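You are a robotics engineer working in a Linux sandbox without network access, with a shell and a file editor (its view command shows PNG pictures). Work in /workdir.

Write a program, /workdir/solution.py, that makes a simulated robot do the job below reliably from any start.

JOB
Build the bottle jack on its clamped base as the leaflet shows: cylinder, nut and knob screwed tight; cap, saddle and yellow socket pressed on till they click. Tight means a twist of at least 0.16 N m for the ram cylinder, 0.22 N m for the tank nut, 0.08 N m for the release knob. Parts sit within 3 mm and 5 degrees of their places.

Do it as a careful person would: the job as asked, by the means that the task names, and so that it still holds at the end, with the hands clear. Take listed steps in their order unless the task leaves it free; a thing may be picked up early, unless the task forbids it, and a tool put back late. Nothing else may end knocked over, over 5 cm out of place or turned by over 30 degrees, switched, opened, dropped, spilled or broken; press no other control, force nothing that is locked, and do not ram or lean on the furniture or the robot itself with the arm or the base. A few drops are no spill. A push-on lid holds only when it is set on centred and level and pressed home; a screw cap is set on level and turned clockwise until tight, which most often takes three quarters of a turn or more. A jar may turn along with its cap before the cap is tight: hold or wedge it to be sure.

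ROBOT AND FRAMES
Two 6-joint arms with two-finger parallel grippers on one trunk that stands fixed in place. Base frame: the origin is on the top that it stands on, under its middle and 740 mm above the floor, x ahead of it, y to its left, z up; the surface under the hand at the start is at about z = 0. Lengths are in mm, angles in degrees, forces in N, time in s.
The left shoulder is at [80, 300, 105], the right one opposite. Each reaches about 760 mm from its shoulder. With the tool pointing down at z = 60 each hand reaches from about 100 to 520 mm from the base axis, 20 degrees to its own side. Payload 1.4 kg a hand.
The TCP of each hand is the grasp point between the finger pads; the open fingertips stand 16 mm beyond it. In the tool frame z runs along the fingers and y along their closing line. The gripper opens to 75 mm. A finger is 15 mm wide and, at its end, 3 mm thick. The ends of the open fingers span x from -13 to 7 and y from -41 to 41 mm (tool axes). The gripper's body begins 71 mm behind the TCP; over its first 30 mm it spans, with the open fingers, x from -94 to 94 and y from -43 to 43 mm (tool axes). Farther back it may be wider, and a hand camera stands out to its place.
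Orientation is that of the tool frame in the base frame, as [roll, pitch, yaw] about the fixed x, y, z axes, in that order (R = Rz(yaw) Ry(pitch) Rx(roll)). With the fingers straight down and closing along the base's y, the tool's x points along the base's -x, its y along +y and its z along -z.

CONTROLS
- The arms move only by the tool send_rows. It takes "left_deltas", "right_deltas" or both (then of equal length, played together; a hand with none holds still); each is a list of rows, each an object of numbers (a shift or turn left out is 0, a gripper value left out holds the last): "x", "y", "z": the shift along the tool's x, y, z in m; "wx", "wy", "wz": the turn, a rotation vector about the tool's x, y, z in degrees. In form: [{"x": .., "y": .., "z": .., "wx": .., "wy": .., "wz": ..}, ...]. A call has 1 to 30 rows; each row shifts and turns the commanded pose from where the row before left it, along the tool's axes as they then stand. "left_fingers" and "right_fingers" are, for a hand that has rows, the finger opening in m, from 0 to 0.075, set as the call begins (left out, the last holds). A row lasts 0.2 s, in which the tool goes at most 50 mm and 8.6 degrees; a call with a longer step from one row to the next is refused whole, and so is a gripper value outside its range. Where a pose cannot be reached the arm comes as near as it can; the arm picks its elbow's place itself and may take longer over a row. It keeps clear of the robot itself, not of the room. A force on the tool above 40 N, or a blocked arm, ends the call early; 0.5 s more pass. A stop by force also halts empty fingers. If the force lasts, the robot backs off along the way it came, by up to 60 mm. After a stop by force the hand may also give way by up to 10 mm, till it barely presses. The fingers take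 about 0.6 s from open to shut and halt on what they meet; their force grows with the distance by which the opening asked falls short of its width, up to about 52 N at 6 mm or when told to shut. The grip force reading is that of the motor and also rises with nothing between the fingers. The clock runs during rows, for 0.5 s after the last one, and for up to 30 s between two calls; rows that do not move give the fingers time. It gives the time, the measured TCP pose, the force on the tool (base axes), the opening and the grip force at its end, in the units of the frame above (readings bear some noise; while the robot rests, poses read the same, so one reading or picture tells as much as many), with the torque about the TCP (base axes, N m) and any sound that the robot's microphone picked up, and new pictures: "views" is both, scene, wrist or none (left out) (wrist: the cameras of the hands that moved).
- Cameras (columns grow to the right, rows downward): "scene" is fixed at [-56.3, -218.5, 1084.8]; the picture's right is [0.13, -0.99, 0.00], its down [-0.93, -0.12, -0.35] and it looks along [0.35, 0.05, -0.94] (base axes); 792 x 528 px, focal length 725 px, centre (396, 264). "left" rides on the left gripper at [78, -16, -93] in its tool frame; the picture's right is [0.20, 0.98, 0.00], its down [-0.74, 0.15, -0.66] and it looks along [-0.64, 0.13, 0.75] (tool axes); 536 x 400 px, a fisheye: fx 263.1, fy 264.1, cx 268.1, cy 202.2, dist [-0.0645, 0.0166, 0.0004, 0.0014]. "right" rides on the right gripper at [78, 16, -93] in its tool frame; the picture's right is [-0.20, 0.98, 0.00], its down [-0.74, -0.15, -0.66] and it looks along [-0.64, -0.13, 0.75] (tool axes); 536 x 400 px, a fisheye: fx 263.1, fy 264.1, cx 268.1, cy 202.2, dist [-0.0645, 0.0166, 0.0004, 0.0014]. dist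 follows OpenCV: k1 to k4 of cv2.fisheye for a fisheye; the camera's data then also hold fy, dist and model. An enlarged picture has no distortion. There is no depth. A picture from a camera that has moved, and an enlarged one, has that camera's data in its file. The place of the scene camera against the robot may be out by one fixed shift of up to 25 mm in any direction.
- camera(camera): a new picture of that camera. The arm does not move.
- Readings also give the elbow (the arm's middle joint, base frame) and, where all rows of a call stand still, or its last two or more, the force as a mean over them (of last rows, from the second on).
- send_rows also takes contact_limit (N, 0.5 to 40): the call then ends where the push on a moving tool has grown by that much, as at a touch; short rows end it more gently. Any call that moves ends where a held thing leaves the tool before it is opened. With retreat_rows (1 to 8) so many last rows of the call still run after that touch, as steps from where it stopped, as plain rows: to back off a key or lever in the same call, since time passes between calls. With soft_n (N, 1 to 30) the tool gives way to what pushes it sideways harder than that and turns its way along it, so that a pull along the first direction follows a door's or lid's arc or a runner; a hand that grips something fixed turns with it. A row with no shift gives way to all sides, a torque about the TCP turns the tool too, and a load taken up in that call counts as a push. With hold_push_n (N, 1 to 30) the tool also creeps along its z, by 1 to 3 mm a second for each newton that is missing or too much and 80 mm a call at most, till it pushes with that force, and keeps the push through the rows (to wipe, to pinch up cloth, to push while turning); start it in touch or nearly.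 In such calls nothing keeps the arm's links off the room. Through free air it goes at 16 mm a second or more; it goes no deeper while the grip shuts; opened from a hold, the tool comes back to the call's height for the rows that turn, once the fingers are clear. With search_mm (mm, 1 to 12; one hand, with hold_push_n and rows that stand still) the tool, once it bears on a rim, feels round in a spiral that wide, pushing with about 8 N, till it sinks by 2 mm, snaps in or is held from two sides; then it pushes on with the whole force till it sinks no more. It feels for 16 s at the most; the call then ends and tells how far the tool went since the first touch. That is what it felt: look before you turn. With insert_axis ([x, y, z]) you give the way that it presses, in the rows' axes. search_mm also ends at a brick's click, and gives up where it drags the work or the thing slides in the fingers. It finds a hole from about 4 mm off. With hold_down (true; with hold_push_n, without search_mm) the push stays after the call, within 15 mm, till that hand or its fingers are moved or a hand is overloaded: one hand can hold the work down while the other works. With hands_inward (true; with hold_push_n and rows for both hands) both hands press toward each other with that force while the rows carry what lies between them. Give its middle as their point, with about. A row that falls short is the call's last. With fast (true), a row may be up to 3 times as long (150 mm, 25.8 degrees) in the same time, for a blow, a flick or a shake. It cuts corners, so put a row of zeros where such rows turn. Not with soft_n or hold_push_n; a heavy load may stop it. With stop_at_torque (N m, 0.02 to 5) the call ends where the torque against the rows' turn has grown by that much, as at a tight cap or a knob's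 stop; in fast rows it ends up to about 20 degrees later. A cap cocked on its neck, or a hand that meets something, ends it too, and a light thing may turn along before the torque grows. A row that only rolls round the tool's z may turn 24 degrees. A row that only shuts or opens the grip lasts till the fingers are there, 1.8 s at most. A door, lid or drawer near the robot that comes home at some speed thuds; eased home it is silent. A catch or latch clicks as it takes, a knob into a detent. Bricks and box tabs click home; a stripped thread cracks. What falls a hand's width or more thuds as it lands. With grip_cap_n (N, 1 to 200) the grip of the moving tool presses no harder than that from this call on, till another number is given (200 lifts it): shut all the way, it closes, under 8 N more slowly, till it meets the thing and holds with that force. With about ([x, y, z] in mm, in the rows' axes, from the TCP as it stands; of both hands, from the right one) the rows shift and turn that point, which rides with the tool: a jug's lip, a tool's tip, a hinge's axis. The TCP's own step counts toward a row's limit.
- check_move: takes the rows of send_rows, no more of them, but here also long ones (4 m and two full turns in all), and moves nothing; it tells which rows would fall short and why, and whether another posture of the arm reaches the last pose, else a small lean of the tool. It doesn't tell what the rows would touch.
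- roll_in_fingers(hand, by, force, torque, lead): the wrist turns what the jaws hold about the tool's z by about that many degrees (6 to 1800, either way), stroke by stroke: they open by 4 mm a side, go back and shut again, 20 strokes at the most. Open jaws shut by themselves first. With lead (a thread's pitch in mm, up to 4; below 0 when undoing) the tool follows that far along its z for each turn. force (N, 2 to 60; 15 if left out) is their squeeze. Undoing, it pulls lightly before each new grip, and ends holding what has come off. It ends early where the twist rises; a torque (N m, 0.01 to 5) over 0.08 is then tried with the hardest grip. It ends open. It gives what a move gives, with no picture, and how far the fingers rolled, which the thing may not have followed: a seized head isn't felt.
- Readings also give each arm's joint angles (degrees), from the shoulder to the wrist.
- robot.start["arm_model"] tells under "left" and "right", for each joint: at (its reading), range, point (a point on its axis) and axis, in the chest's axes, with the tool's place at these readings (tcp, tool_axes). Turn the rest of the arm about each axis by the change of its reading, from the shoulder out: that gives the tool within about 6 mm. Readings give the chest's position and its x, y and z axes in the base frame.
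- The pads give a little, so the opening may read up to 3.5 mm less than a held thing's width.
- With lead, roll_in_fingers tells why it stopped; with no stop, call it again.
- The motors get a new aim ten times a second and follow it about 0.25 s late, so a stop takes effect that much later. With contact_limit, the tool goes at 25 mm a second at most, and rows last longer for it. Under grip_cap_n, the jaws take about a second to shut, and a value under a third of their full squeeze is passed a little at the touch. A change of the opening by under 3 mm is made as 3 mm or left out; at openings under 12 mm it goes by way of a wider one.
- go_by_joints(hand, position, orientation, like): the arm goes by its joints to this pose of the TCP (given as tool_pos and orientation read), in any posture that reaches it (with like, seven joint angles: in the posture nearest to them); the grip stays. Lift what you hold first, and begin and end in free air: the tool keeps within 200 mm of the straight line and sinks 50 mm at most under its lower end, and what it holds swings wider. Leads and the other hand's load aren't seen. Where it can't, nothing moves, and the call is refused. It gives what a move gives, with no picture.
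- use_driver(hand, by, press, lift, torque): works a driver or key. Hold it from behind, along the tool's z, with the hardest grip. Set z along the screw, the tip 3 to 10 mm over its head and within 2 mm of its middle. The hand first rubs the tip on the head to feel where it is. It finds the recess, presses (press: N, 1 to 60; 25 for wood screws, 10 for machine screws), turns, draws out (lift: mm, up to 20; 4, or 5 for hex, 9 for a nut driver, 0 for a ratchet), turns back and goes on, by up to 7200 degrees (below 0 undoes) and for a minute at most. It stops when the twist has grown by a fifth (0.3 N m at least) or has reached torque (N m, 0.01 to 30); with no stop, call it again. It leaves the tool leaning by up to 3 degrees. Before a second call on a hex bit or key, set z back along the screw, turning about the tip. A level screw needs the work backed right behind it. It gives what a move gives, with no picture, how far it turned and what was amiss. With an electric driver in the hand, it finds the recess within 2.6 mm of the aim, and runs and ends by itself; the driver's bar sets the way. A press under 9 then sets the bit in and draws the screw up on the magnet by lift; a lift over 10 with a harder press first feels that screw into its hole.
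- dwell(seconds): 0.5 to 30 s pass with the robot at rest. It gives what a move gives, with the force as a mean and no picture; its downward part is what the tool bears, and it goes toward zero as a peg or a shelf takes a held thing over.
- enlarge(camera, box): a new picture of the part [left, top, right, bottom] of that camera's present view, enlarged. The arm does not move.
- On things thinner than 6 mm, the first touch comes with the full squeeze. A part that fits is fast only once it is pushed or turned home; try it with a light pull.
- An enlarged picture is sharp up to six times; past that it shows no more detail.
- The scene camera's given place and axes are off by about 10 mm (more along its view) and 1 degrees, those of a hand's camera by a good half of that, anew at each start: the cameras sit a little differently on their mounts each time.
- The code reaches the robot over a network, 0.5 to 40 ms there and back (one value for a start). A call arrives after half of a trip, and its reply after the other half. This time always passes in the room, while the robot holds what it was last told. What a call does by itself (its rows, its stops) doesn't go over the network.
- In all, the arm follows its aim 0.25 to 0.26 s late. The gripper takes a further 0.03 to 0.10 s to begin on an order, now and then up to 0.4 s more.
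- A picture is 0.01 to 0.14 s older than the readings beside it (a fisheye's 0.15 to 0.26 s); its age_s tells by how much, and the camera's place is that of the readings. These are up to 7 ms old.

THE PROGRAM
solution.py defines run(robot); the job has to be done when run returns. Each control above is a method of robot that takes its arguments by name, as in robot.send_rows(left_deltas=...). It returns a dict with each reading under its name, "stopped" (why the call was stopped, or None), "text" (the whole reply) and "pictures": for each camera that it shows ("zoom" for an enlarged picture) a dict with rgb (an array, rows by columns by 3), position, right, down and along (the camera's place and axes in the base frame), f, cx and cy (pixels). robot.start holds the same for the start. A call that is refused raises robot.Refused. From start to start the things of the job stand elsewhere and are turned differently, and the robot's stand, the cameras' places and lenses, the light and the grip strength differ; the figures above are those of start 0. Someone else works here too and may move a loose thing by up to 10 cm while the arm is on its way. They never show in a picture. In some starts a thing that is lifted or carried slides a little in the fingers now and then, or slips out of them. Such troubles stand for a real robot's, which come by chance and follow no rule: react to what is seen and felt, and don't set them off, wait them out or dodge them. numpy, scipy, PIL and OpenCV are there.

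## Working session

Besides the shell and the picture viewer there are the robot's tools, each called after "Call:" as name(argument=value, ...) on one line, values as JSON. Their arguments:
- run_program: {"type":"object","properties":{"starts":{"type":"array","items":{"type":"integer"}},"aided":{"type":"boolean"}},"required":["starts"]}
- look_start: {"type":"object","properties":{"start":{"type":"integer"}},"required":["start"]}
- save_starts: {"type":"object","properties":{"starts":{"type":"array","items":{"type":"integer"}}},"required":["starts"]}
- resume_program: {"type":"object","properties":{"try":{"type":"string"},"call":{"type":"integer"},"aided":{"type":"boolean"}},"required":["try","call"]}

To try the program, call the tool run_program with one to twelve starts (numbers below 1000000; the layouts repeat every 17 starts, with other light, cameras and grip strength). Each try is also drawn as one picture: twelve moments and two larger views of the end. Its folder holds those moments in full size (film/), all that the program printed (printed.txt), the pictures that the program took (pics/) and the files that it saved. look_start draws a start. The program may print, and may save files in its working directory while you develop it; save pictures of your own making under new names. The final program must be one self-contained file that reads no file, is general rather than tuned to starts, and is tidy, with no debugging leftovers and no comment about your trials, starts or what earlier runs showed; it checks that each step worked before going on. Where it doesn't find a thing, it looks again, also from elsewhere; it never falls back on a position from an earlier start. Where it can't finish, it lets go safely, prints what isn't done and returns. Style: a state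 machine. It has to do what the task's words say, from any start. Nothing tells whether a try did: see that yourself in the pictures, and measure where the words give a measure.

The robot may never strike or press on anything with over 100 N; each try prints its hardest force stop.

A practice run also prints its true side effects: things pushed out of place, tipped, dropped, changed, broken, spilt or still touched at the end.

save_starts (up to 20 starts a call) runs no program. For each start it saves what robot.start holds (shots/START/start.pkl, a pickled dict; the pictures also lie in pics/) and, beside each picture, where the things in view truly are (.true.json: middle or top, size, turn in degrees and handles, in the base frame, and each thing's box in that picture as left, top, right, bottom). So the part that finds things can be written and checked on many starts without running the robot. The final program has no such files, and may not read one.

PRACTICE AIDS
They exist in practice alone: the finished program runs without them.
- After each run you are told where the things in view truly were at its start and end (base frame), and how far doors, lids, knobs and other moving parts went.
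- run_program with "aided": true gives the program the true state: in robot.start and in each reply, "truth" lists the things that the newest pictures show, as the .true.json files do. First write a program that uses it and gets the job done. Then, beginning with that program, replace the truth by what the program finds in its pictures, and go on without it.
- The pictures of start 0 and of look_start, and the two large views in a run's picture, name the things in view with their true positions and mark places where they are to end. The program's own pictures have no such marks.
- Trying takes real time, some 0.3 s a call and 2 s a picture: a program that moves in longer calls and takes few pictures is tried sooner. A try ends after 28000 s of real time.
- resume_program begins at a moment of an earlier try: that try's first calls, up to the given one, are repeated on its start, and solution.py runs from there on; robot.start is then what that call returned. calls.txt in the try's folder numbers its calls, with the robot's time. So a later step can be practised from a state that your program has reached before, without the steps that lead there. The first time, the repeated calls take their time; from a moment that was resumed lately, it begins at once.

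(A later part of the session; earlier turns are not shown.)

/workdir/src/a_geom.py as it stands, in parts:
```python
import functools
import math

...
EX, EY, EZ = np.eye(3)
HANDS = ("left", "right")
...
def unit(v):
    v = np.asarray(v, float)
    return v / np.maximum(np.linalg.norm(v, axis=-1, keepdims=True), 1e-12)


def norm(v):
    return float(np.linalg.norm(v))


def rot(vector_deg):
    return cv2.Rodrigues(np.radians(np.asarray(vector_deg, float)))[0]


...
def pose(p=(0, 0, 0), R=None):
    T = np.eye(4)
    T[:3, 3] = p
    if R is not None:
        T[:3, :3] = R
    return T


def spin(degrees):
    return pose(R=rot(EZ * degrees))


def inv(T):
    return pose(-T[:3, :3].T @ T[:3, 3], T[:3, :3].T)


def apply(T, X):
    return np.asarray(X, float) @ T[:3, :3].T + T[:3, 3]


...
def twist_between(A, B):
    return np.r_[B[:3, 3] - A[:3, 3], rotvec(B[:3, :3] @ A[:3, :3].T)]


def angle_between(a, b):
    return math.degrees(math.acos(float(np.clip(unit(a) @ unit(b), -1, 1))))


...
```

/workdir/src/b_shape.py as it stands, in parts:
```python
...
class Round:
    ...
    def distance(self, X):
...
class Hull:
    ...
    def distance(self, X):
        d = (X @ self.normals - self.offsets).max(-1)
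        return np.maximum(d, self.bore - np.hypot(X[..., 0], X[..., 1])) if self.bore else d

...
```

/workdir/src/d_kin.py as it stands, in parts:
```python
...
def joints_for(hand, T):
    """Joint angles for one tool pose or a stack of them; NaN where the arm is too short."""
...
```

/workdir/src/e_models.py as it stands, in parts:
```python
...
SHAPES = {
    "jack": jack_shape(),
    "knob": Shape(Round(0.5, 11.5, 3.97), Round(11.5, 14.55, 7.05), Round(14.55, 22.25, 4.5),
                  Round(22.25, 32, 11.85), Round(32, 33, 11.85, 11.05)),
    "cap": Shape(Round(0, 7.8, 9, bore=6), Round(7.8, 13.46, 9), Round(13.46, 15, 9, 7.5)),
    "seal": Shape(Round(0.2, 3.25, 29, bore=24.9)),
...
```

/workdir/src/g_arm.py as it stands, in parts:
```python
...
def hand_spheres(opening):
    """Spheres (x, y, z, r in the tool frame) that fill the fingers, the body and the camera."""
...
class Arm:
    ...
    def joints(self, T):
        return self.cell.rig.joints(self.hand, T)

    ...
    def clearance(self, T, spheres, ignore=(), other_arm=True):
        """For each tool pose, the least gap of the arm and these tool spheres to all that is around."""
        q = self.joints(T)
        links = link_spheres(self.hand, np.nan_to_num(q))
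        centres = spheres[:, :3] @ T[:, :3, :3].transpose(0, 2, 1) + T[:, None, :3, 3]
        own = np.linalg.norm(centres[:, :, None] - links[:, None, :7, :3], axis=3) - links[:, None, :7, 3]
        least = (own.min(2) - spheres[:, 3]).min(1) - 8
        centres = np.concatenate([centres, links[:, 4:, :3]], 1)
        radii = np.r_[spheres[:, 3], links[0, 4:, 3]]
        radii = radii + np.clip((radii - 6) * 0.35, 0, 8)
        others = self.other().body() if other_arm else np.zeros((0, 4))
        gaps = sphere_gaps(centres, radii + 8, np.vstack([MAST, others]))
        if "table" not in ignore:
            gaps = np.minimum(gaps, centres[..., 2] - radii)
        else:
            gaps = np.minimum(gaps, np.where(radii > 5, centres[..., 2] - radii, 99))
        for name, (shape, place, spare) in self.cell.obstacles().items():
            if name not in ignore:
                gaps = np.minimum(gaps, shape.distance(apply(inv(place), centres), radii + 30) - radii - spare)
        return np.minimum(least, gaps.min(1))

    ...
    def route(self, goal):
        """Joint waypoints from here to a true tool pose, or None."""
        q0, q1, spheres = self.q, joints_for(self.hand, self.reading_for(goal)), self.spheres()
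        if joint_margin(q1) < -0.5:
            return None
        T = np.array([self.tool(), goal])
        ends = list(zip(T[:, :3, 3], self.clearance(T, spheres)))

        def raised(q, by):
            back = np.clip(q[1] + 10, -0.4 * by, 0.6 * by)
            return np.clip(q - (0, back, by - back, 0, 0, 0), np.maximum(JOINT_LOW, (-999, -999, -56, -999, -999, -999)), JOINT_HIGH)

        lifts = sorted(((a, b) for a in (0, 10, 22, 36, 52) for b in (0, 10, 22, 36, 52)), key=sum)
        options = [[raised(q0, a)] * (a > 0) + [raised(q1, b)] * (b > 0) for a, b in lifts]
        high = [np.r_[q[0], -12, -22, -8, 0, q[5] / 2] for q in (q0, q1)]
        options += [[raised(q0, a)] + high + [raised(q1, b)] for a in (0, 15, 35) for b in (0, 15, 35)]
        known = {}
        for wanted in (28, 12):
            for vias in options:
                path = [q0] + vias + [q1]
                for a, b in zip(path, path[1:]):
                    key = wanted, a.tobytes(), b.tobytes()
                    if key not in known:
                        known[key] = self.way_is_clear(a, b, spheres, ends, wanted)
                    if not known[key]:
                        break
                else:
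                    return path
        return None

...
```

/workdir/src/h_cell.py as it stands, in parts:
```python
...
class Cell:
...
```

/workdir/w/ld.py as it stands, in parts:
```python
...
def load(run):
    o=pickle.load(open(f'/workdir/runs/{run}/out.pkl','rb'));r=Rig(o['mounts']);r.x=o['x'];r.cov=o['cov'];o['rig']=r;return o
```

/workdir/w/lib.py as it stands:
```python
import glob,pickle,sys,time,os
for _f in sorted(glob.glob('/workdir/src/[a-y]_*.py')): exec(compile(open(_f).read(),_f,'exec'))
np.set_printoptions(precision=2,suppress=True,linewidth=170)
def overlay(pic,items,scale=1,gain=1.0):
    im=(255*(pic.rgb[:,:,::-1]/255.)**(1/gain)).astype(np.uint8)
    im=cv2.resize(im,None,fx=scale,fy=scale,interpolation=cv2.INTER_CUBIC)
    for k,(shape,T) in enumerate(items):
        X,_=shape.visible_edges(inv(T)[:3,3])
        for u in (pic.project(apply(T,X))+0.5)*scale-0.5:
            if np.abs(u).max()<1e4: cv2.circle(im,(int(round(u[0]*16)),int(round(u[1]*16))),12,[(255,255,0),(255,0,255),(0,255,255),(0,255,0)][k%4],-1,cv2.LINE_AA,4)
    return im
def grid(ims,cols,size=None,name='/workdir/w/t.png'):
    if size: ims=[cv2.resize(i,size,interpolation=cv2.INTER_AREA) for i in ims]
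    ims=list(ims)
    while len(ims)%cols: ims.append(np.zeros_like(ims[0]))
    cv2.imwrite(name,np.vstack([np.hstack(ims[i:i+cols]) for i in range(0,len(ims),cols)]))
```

```bash
cd /workdir/w && cat > a3.py <<'E'
from lib import *
D=pickle.load(open('../runs/009_start0/out.pkl','rb'))
qc=np.array([joints_for('right',d[0]) for d in D]);q=np.array([joints_for('right',d[1]) for d in D])
for d in D[:5]: print(twist_between(d[0],d[1]))
e=q-qc
print('mean',e[5:55].mean(0),'sd',e[5:55].std(0))
# play model fit
for j in range(6):
    best=None
    for b in np.arange(0,1,.01):
        for s in np.linspace(e[5:55,j].mean()-.2,e[5:55,j].mean()+.2,21):
            pred=np.clip(q[4:54,j],qc[5:55,j]+s-b,qc[5:55,j]+s+b);r=np.sqrt(np.mean((pred-q[5:55,j])**2))
            if best is None or r<best[0]: best=r,b,s
    print(j,np.round(best,3))
for i in range(55,len(D)): print(D[i][0][:3,3]-(380,-330,110),D[i][1][:3,3]-(380,-330,110),e[i])
E
python3 a3.py
```

```text
[ 1.   -0.4   0.1  -0.37  0.32 -0.13]
[ 1.   -0.3   0.   -0.39  0.41 -0.13]
[ 0.9  -0.4   0.   -0.39  0.41 -0.13]
[ 0.9  -0.4   0.   -0.39  0.41 -0.13]
[ 0.9  -0.4   0.   -0.39  0.41 -0.13]
mean [-0.05  0.03  0.09 -0.09  0.04 -0.02] sd [0.16 0.27 0.29 0.25 0.22 0.22]
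0 [ 0.12  0.1  -0.05]
1 [0.14 0.24 0.03]
2 [0.17 0.26 0.11]
3 [ 0.19  0.18 -0.09]
4 [0.15 0.17 0.04]
5 [ 0.16  0.17 -0.  ]
[0. 0. 0.] [ 0.2  0.6 -0.4] [ 0.07 -0.12  0.26 -0.32  0.08 -0.  ]
[0.7 0.  0. ] [ 0.2  0.6 -0.3] [ 0.05 -0.28  0.38 -0.29  0.09  0.02]
[1.4 0.  0. ] [ 0.3  0.5 -1.4] [ 0.02 -0.19  0.5  -0.28  0.09 -0.01]
[2.1 0.  0. ] [ 2.   0.2 -0.4] [-0.04 -0.07  0.18 -0.16  0.14  0.03]
[2.8 0.  0. ] [ 2.3  0.  -0.6] [-0.09 -0.14  0.29 -0.2   0.16  0.07]
[3.5 0.  0. ] [ 2.3  0.2 -1. ] [-0.04 -0.21  0.43 -0.18  0.11  0.05]
[4.2 0.  0. ] [ 3.3  0.1 -1.5] [-0.11 -0.1   0.43 -0.24  0.23  0.11]
[4.9 0.  0. ] [ 3.3  0.1 -1.5] [-0.07 -0.28  0.62 -0.29  0.12  0.07]
[5.6 0.  0. ] [ 4.7 -0.1 -0.7] [-0.11 -0.22  0.4  -0.22  0.17  0.1 ]
[4.9 0.  0. ] [ 4.7 -0.4 -0.6] [-0.15 -0.06  0.22 -0.19  0.19  0.13]
[4.2 0.  0. ] [ 4.6 -0.2 -0.6] [-0.1   0.06  0.1  -0.2   0.17  0.09]
[3.5 0.  0. ] [ 4.6 -0.2 -0.7] [-0.08  0.21 -0.03 -0.23  0.16  0.07]
[2.8 0.  0. ] [ 3.5  0.1 -1. ] [-0.02  0.2   0.03 -0.19  0.1   0.02]
[2.1 0.  0. ] [ 3.5  0.1 -1. ] [ 0.    0.35 -0.12 -0.2   0.09  0.  ]
[1.4 0.  0. ] [ 3.   0.  -0.2] [-0.03  0.3  -0.23 -0.12  0.14  0.02]
[0.7 0.  0. ] [ 2.2  0.2 -0.9] [ 0.02  0.37 -0.16 -0.18  0.08 -0.02]
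[0. 0. 0.] [1.5 0.  0.2] [-0.04  0.27 -0.29 -0.03  0.14  0.02]
[0. 0. 0.] [1.5 0.  0.2] [-0.04  0.27 -0.29 -0.03  0.14  0.02]
[0.  0.7 0. ] [1.4 0.  0.2] [-0.17  0.28 -0.3  -0.01  0.2   0.15]
[0.  1.4 0. ] [ 0.6  1.2 -0.5] [-0.1   0.1   0.04 -0.18  0.17  0.08]
[0.  2.1 0. ] [ 0.2  1.7 -0.6] [-0.17  0.13  0.   -0.05  0.21  0.07]
[0.  2.8 0. ] [-0.1  2.2 -0.6] [-0.21  0.07  0.06 -0.04  0.23  0.12]
[0.  3.5 0. ] [ 0.1  2.9 -0.8] [-0.21  0.12  0.06 -0.09  0.23  0.11]
[0.  4.2 0. ] [ 0.1  3.7 -0.5] [-0.19  0.11  0.   -0.03  0.22  0.1 ]
[0.  4.9 0. ] [ 0.1  4.6 -0.8] [-0.15  0.11  0.07 -0.1   0.21  0.06]
[0.  5.6 0. ] [ 0.2  5.3 -0.9] [-0.15  0.13  0.07 -0.13  0.21  0.06]
[0.  4.9 0. ] [ 0.2  5.  -0.9] [-0.07  0.12  0.09 -0.14  0.18 -0.02]
[0.  4.2 0. ] [ 0.2  4.7 -0.9] [ 0.02  0.09  0.11 -0.17  0.1  -0.19]
[0.  3.5 0. ] [ 0.2  4.4 -0.9] [ 0.1   0.07  0.13 -0.2   0.03 -0.36]
[0.  2.8 0. ] [ 0.1  3.6 -1. ] [ 0.08  0.06  0.17 -0.22  0.04 -0.34]
[0.  2.1 0. ] [ 0.   2.3 -1. ] [ 0.01  0.02  0.21 -0.24 -0.03 -0.29]
[0.  1.4 0. ] [ 0.   1.6 -0.8] [ 0.01  0.02  0.17 -0.2  -0.03 -0.29]
[0.  0.7 0. ] [ 0.1  0.9 -0.9] [ 0.07  0.01  0.21 -0.27 -0.15 -0.34]
[0. 0. 0.] [-0.1 -0.1 -1. ] [ 0.01 -0.02  0.26 -0.28 -0.12 -0.29]
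[0. 0. 0.] [ 0.  -0.1 -1. ] [ 0.01 -0.    0.24 -0.28 -0.12 -0.29]
[0.  0.  0.7] [0.6 0.  1. ] [ 0.06 -0.01 -0.03 -0.13 -0.16 -0.27]
[0.  0.  1.4] [0.2 0.2 1.2] [ 0.07  0.01  0.04 -0.11 -0.15 -0.35]
[0.  0.  2.1] [0.2 0.2 1.2] [ 0.07  0.03  0.19 -0.27 -0.15 -0.35]
[0.  0.  2.8] [-0.2  0.   1.2] [ 0.05  0.04  0.31 -0.31 -0.17 -0.31]
[0.  0.  3.5] [-0.7  0.1  1.6] [ 0.02  0.05  0.34 -0.21 -0.1  -0.26]
[0.  0.  4.2] [-0.7  0.1  1.6] [ 0.02  0.06  0.49 -0.37 -0.1  -0.26]
[0.  0.  4.9] [-0.7  0.4  2.6] [ 0.08  0.04  0.44 -0.31 -0.13 -0.32]
[0.  0.  5.6] [-0.3  0.3  3.1] [ 0.09  0.03  0.52 -0.5  -0.15 -0.26]
[0.  0.  4.9] [ 0.2 -0.3  3.3] [-0.03  0.06  0.31 -0.39 -0.07 -0.15]
[0.  0.  4.2] [ 0.3 -0.3  3.4] [-0.03  0.07  0.12 -0.21 -0.07 -0.16]
[0.  0.  3.5] [ 0.3 -0.3  3.4] [-0.03  0.06 -0.03 -0.05 -0.07 -0.16]
[0.  0.  2.8] [ 0.4 -0.3  3.1] [ 0.02  0.04 -0.1  -0.01 -0.18 -0.21]
[0.  0.  2.1] [ 0.4 -0.3  3.1] [-0.03  0.06 -0.29  0.2  -0.07 -0.16]
[0.  0.  1.4] [ 0.4 -0.3  3.1] [-0.03  0.05 -0.43  0.36 -0.07 -0.16]
[0.  0.  0.7] [ 0.5 -0.5  2.1] [-0.01  0.05 -0.36  0.25 -0.17 -0.18]
[0. 0. 0.] [ 0.2 -0.6  0.8] [-0.09  0.03 -0.21  0.16 -0.04 -0.1 ]
```

```bash
cd /workdir
cat > src/i_plan.py <<'E'
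# ---------------------------------------------------------------------------
# The parts, in the leaflet's order, and how to get each to its seat
# ---------------------------------------------------------------------------

@dataclasses.dataclass(frozen=True)
class Part:
    seat: tuple          # its foot in the jack's frame, when home
    width: float         # across the grip
    band: tuple          # the heights between which it can be gripped
    heights: tuple       # where to grip it
    squeeze: float       # N
    mass: float          # kg
    fine: float          # the close fit begins this far over the seat
    clear: float         # it is free of the jack this far over the seat
    onto: str = "jack"   # the thing that centres it
    finish: str = "set"
    torque: float = 0.0  # N m that count as tight
    lean: float = 20.0   # the favoured lean of the tool
    yaws: int = 24       # like grips around its axis


PARTS = {
    "knob": Part((50, -40, 22.5), 23.7, (22.5, 32), (27,), 20, 0.04, 11.5, 11.5, finish="screw", torque=0.08, lean=10),
    "cap": Part((50, 34, 24), 18, (1, 13.4), (8,), 30, 0.01, 8, 8, finish="press", lean=10),
    "seal": Part((0, 0, 18), 58, (0, 3.4), (1.8,), 8, 0.01, 9, 9, lean=0),
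    "cylinder": Part((0, 0, 19), 32, (10, 101), (70, 85), 35, 0.25, 8, 8, finish="screw", torque=0.16),
    "ram": Part((0, 0, 19), 24, (114, 132.5), (125,), 45, 0.4, 112, 112, "cylinder", lean=30),
    "tank": Part((0, 0, 21.5), 56, (5, 99), (65, 80), 30, 0.25, 5.5, 140, lean=30),
    "nut": Part((0, 0, 121.5), 44, (10.5, 22.5), (17,), 30, 0.15, 21.5, 40, "ram", "screw", 0.22, yaws=6),
    "saddle": Part((0, 0, 153), 30, (0.5, 15), (8,), 40, 0.07, 8, 8, "ram", "press"),
    "plunger": Part((92, -2, 24), 12, (39, 58), (50,), 25, 0.05, 36, 36),
    "socket": Part((92, 2, 74), 19, (22.3, 22.3), (22.3,), 40, 0.05, 10, 10, finish="press", lean=10, yaws=1),
}
FINGERS_DOWN = np.diag([-1.0, 1.0, -1.0])
HOVER = 14.0
IMPOSSIBLE = -1000.0


def jaw_opening(name, gap=5.0):
    return min(75.0, PARTS[name].width + 2 * gap + 6 * (name == "nut"))


@functools.lru_cache(maxsize=None)
def grasps(name):
    """Tool poses in the part's frame, the worth of each, and its three ways out (shifts in the tool's axes)."""
    part, shape, found = PARTS[name], SHAPES[name], []
    if name == "socket":
        frames = [pose((0, y, 0)) @ spin(yaw) for y in (4, 14) for yaw in (90, -90)]
        contact = np.linspace((0, -31, 22.3), (0, 31, 22.3), 80)
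    else:
        frames, contact = [np.eye(4)], np.outer(np.linspace(*part.band, 80), EZ)
    length = norm(contact[-1] - contact[0])
    hand, shut = hand_spheres(part.width + 3), np.vstack([hand_spheres(0), hand_spheres(part.width / 2)])
    depths = (12.5, 13.5) if name == "seal" else (0, 4, 8, 10.5) if length < 20 or name == "socket" else (0,)
    for frame, lean, height, depth in itertools.product(frames, range(-170, 181, 10), part.heights, depths):
        G = frame @ pose(height * EZ, rot(EY * -lean) @ FINGERS_DOWN) @ pose(-depth * EZ)
        x, _, z = apply(inv(G), contact).T
        pad = length * np.mean((z < 16) & (z > -14) & (x < 6) & (x > 0.886 * z - 20))
        if (shape.distance(apply(G, hand[:, :3]), 45) - hand[:, 3] < 4 * (hand[:, 2] < -60)).any():
            continue
        ways = []
        for way in (-EZ, unit(-EZ - 0.8 * EX), unit(EX - 0.25 * EZ)):
            reaches = np.arange(10, 125, 5)
            gaps = (shape.distance(apply(G, shut[:, :3] + reaches[:, None, None] * way), 55) - shut[:, 3]).min(1)
            hits = (shape.distance(apply(G, hand[:, :3] + reaches[:, None, None] * way), 45) - hand[:, 3]).min() < 0
            ways.append(way * reaches[np.argmax(gaps > 12)] if gaps.max() > 12 and not hits else np.full(3, np.nan))
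        found.append((G, 3 * min(pad / min(length, 18), 1) - 3 - abs(lean - part.lean) / 40 - depth / 30, ways))
    return tuple(np.array(column) for column in zip(*found))


def raised(T, height):
    T = np.array(T)
    T[..., 2, 3] += height
    return T


def backed_off(T, way):
    T = np.array(T)
    T[..., :3, 3] += (T[..., :3, :3] @ way[..., None])[..., 0]
    return T


class Site:
    """A pose of a part, and how well each grasp of each hand can take or leave it there."""

    def __init__(self, cell, name, T, lift, seat=False):
        self.cell, self.name, self.T, self.lift, self.seat = cell, name, T, lift, seat
        self.screwing = seat and PARTS[name].finish == "screw"
        yaws = 24 if self.screwing else PARTS[name].yaws
        self.turns = np.array([spin(360 * k / yaws) for k in range(yaws)])
        G, _, ways = grasps(name)
        tools = T @ self.turns @ G[:, None]
        self.merit, self.checked = np.full((2, *tools.shape[:2], 3), IMPOSSIBLE), False
        for merit, arm in zip(self.merit, cell.arms.values()):
            g, k = np.nonzero(tools[..., 2, 2] < -0.15)
            reach = arm.margin(tools[g, k]) > 2
            g, k = g[reach], k[reach]
            margin = np.min([arm.margin(raised(tools[g, k], height)) for height in (0, lift)], 0)
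            sideways = np.abs(arm.joints(tools[g, k])[:, 4:]) @ (1 / 150, 1 / 300)
            for w in range(3):
                least = np.minimum(margin, arm.margin(backed_off(tools[g, k], ways[g, w])) + 1)
                merit[g, k, w] = np.where(least > 2, np.minimum(least - 8, 0) / 5 - sideways - 0.4 * w, IMPOSSIBLE)
        self.sum_up()

    def check_room(self):
        """Take into account what stands around."""
        G, _, ways = grasps(self.name)
        tools, spheres = self.T @ self.turns @ G[:, None], hand_spheres(jaw_opening(self.name, 4))
        for merit, arm in zip(self.merit, self.cell.arms.values()):
            room = np.full(tools.shape[:2], -1.0)
            pending = merit.max(2) > IMPOSSIBLE
            for height in (self.lift, 2.0 * (self.name == "seal")):
                if pending.any():
                    gaps = arm.clearance(raised(tools[pending], height), spheres, [self.name], False)
                    room[pending] = gaps if height == self.lift else np.minimum(room[pending], gaps)
                    pending &= room > 0
            for w in range(3):
                g, k = np.nonzero(pending & (merit[..., w] > IMPOSSIBLE))
                gaps = np.full(room.shape, -1.0)
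                if len(g):
                    gaps[g, k] = np.min([room[g, k]] + [
                        arm.clearance(backed_off(tools[g, k], ways[g, w] * share), spheres, [self.name], False)
                        for share in (0.45, 1)], 0)
                merit[..., w] = np.where(gaps > 0, merit[..., w] - 6 / (np.abs(gaps) + 1.5), IMPOSSIBLE)
                pending &= gaps < np.minimum(room, 6)
        self.checked = True
        self.sum_up()

    def sum_up(self):
        self.total = self.merit.max(3)
        if self.screwing:
            free = np.cumprod([np.roll(self.total > -4, k, axis=2) for k in range(1, 9)], 0)
            self.sweep = 15 * free.sum(0)
            self.total = np.where(self.sweep >= 60, self.total + (self.sweep - 120) / 40, IMPOSSIBLE)
        self.worth = self.total.max(2)

    def hold(self, hand, g):
        """The best way for a hand to use a grasp here."""
        G, _, ways = grasps(self.name)
        k = self.total[hand, g].argmax()
        return Hold(self.cell.arms[HANDS[hand]], self.T, self.turns[k] @ G[g], ways[g, self.merit[hand, g, k].argmax()],
                    self.lift, self.sweep[hand, g, k] if self.screwing else 0)


@dataclasses.dataclass
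class Hold:
    arm: Arm
    part: np.ndarray    # the part's pose
    grasp: np.ndarray   # the tool in the part's frame
    way: np.ndarray     # the way out of it
    lift: float
    sweep: float        # degrees that the tool can turn clockwise from here

    def tool(self):
        return self.part @ self.grasp


def best_chain(sites):
    """The best chain of legs from the first site to the last, each leg a pair of holds; and its worth."""
    grasp_worth = grasps(sites[0].name)[1]
    while True:
        worth = np.array([site.worth + grasp_worth / 2 for site in sites]).reshape(len(sites), -1)
        legs = np.array([(worth + row).max(1) for row in worth]) - 3
        chains, totals = [[0, k] for k in range(len(sites))], legs[0]
        for _ in range(2):
            longer = totals[:, None] + legs
            chains = [chains[via] + [k] if longer[via, k] > totals[k] else chains[k]
                      for k, via in enumerate(longer.argmax(0))]
            totals = np.maximum(totals, longer.max(0))
        chain = chains[-1]
        if totals[-1] < IMPOSSIBLE / 2:
            return [], IMPOSSIBLE
        unchecked = [sites[k] for k in chain if not sites[k].checked]
        if not unchecked:
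            choices = [divmod(int((worth[a] + worth[b]).argmax()), len(grasp_worth)) for a, b in zip(chain, chain[1:])]
            return [(sites[a].hold(*c), sites[b].hold(*c)) for a, b, c in zip(chain, chain[1:], choices)], totals[-1] + 3
        unchecked[0].check_room()


E
python3 - <<'E'
s=open('/workdir/src/a_geom.py').read()
s=s.replace("import functools\n","import dataclasses\nimport functools\nimport itertools\n")
open('/workdir/src/a_geom.py','w').write(s)
s=open('/workdir/src/g_arm.py').read()
s=s.replace('''        if "table" not in ignore:
            gaps = np.minimum(gaps, centres[..., 2] - radii)
        else:
            gaps = np.minimum(gaps, np.where(radii > 5, centres[..., 2] - radii, 99))
''','''        gaps = np.minimum(gaps, (centres[..., 2] - radii) * np.where(radii > 5, 1, 4))
''').replace("def raised(q, by)","def folded(q, by)").replace("raised(q0","folded(q0").replace("raised(q1","folded(q1")
open('/workdir/src/g_arm.py','w').write(s)
E
cat w/fake.py; cat w/tab.py; cat > w/lay.py <<'E'
from lib import *
import json
NAMES={'tank seal':'seal','jack ram':'ram','oil tank':'tank','pump plunger':'plunger','overload valve cap':'cap','release knob':'knob','ram cylinder':'cylinder','tank nut':'nut','jack saddle':'saddle','handle socket':'socket','valve stand':'stand','tube rack':'rack','seal rest':'rest','leaflet':'leaflet'}
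def layout(s):
    o={}
    for c in ('scene','left','right'):
        for t in json.load(open(f'/workdir/shots/{s}/pics/000_{c}.true.json'))['things']:
            o[NAMES[t['name']]]=pose((*t['centre'][:2],t['foot_top_z'][0] if not t['tilt'] else 0),rot(EZ*(t['yaw']+30*(t['name']=='tank nut'))))
    return o
def cell_for(s):
    class R: start=pickle.load(open(f'/workdir/shots/{s}/start.pkl','rb'))
    c=Cell(R);c.things=layout(s);return c
E
cat > w/a4.py <<'E'
from lay import *
for s in map(int,sys.argv[1:]):
    c=cell_for(s)
    if 'stand' not in c.things: print(s,'no stand');continue
    J=c.things['jack']=c.things['stand']@pose((-238,-55,0))
    for n,p in PARTS.items():
        seat=J@pose(p.seat)
        if n in c.things:
            t=time.time()
            legs,w=best_chain([Site(c,n,c.things[n],32 if n in('ram','plunger') else 15),Site(c,n,seat,p.clear+HOVER,True)])
            print(s,n,len(grasps(n)[0]),round(w,1),round(time.time()-t,1),*[(a.arm.hand,round(angle_between(a.grasp[:3,2],-EZ)),a.grasp[2,3].round(),a.way.round().tolist(),b.way.round().tolist(),int(b.sweep),a.arm.joints(a.tool())[3:].round().tolist()) for a,b in legs])
        c.things[n]=seat
E
cd w; python3 a4.py 0 16 | sed 's/np.float64//g; s/\.0\b//g'
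```

```text
"""dry run of solution.py against a kinematic stub (no real pictures)"""
import sys,os,pickle,json,numpy as np
os.makedirs('/tmp/fk',exist_ok=True);os.chdir('/tmp/fk')
G={};exec(compile(open('/workdir/solution.py').read(),'/workdir/solution.py','exec'),G)
from scipy.spatial.transform import Rotation as Ro
class R:
    class Refused(Exception): pass
    def __init__(s,k):
        s.start=pickle.load(open(f'/workdir/shots/{k}/start.pkl','rb'));s.start['truth']=sum([json.load(open(f'/workdir/shots/{k}/pics/000_{c}.true.json'))['things'] for c in('scene','left','right')],[])
        s.r=dict(s.start);s.M={h:G['inv'](G['reading_pose'](s.r,h))@G['camera_pose'](s.r['pictures'][h]) for h in('left','right')}
    def send_rows(s,**k):
        s.r=dict(s.r)
        for h in('left','right'):
            T=G['reading_pose'](s.r,h)
            for r in k.get(h+'_deltas',[]):
                v=np.array([r.get(a,0) for a in('x','y','z','wx','wy','wz')],float);assert np.linalg.norm(v[:3])<=.05 and np.linalg.norm(v[3:])<=8.6,v
                T=T@G['pose'](v[:3]*1000,G['rot'](v[3:]))
            s.r[h+'_tool_pos']=T[:3,3];s.r[h+'_orientation']=Ro.from_matrix(T[:3,:3]).as_euler('xyz',degrees=True)
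            if h+'_fingers' in k: s.r[h+'_gripper_width']=k[h+'_fingers']*1000
        return s.r
    def camera(s,camera): return s.r
    def enlarge(s,camera,box):
        d=dict(s.start['pictures'][camera])
        if camera!='scene':
            C=G['reading_pose'](s.r,camera)@s.M[camera];d.update(position=C[:3,3],right=C[:3,0],down=C[:3,1],along=C[:3,2])
        return {'pictures':{'zoom':d}}
G['run'](R(int(sys.argv[1])))
import json,collections
T=collections.defaultdict(dict)
for s in range(17):
    for c in ('scene','left','right'):
        for t in json.load(open(f'shots/{s}/pics/000_{c}.true.json'))['things']:
            T[t['name']][s]=t
for n,d in T.items():
    print(n,{tuple(t['size']) for t in d.values()},{t['tilt'] for t in d.values()},{tuple(t['foot_top_z']) for t in d.values()})
    print('   ',' '.join(f"{s}:({t['centre'][0]:.0f},{t['centre'][1]:.0f},{t['yaw']:.0f})" for s,t in d.items()))
0 knob 144 -1 1.3 ('left', 10, (35), [-0, -0, -30], [-0, -0, -30], 120, [-25, -1, 0])
0 cap 144 -3 0.8 ('right', 0, (18), [-0, -0, -25], [-0, -0, -25], 0, [-33, 1, 54])
0 seal 72 -3.8 0.4 ('right', 0, (15), [-0, -0, -15], [-0, -0, -15], 0, [-37, 0, 61])
0 cylinder 57 -0.9 0.5 ('left', 20, (85), [-0, -0, -60], [-0, -0, -60], 120, [-24, 0, 3])
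0 ram 100 -2 0.6 ('right', 40, (131), [-0, -0, -40], [-0, -0, -40], 0, [-46, 3, 2])
0 tank 53 -1 0.3 ('left', 40, (80), [-0, -0, -65], [-0, -0, -65], 0, [-71, -0, -0])
0 nut 18 -2.3 0.1 ('left', 40, (25), [-0, -0, -35], [-0, -0, -35], 120, [-74, -23, -28])
0 saddle 144 -2.3 0.8 ('left', 20, (18), [-0, -0, -30], [-0, -0, -30], 0, [-55, 1, 7])
0 plunger 144 -1.7 0.9 ('left', 20, (58), [-0, -0, -35], [-0, -0, -35], 0, [-48, 1, 5])
0 socket 576 -2 1.3 ('left', 30, (22), [-0, -0, -45], [-0, -0, -45], 0, [-43, -25, -52])
16 knob 144 -1.1 0.5 ('right', 10, (37), [-0, -0, -25], [-0, -0, -25], 120, [-33, 1, 3])
16 cap 144 -2.6 0.4 ('right', 0, (18), [-0, -0, -25], [-0, -0, -25], 0, [-39, -0, -5])
16 seal 72 -3.4 0.2 ('right', 0, (15), [-0, -0, -15], [-0, -0, -15], 0, [-24, -1, -39])
16 cylinder 57 -0.9 0.3 ('right', 20, (85), [-0, -0, -60], [-0, -0, -60], 120, [-26, -12, -40])
16 ram 100 -1.8 0.3 ('right', 30, (132), [-0, -0, -40], [-0, -0, -40], 0, [-40, -1, -2])
16 tank 53 -1.1 0.3 ('right', 40, (80), [-0, -0, -65], [-0, -0, -65], 0, [-68, 2, 1])
16 nut 18 -2.1 0.1 ('right', 30, (26), [-0, -0, -30], [-0, -0, -30], 120, [-39, 29, 73])
16 saddle 144 -2.3 0.4 ('right', 20, (18), [-0, -0, -30], [-0, -0, -30], 0, [-59, -1, 0])
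16 plunger 144 -1.7 0.5 ('right', 20, (58), [-0, -0, -35], [-0, -0, -35], 0, [-46, -0, -2])
16 socket 576 -1000 0
```

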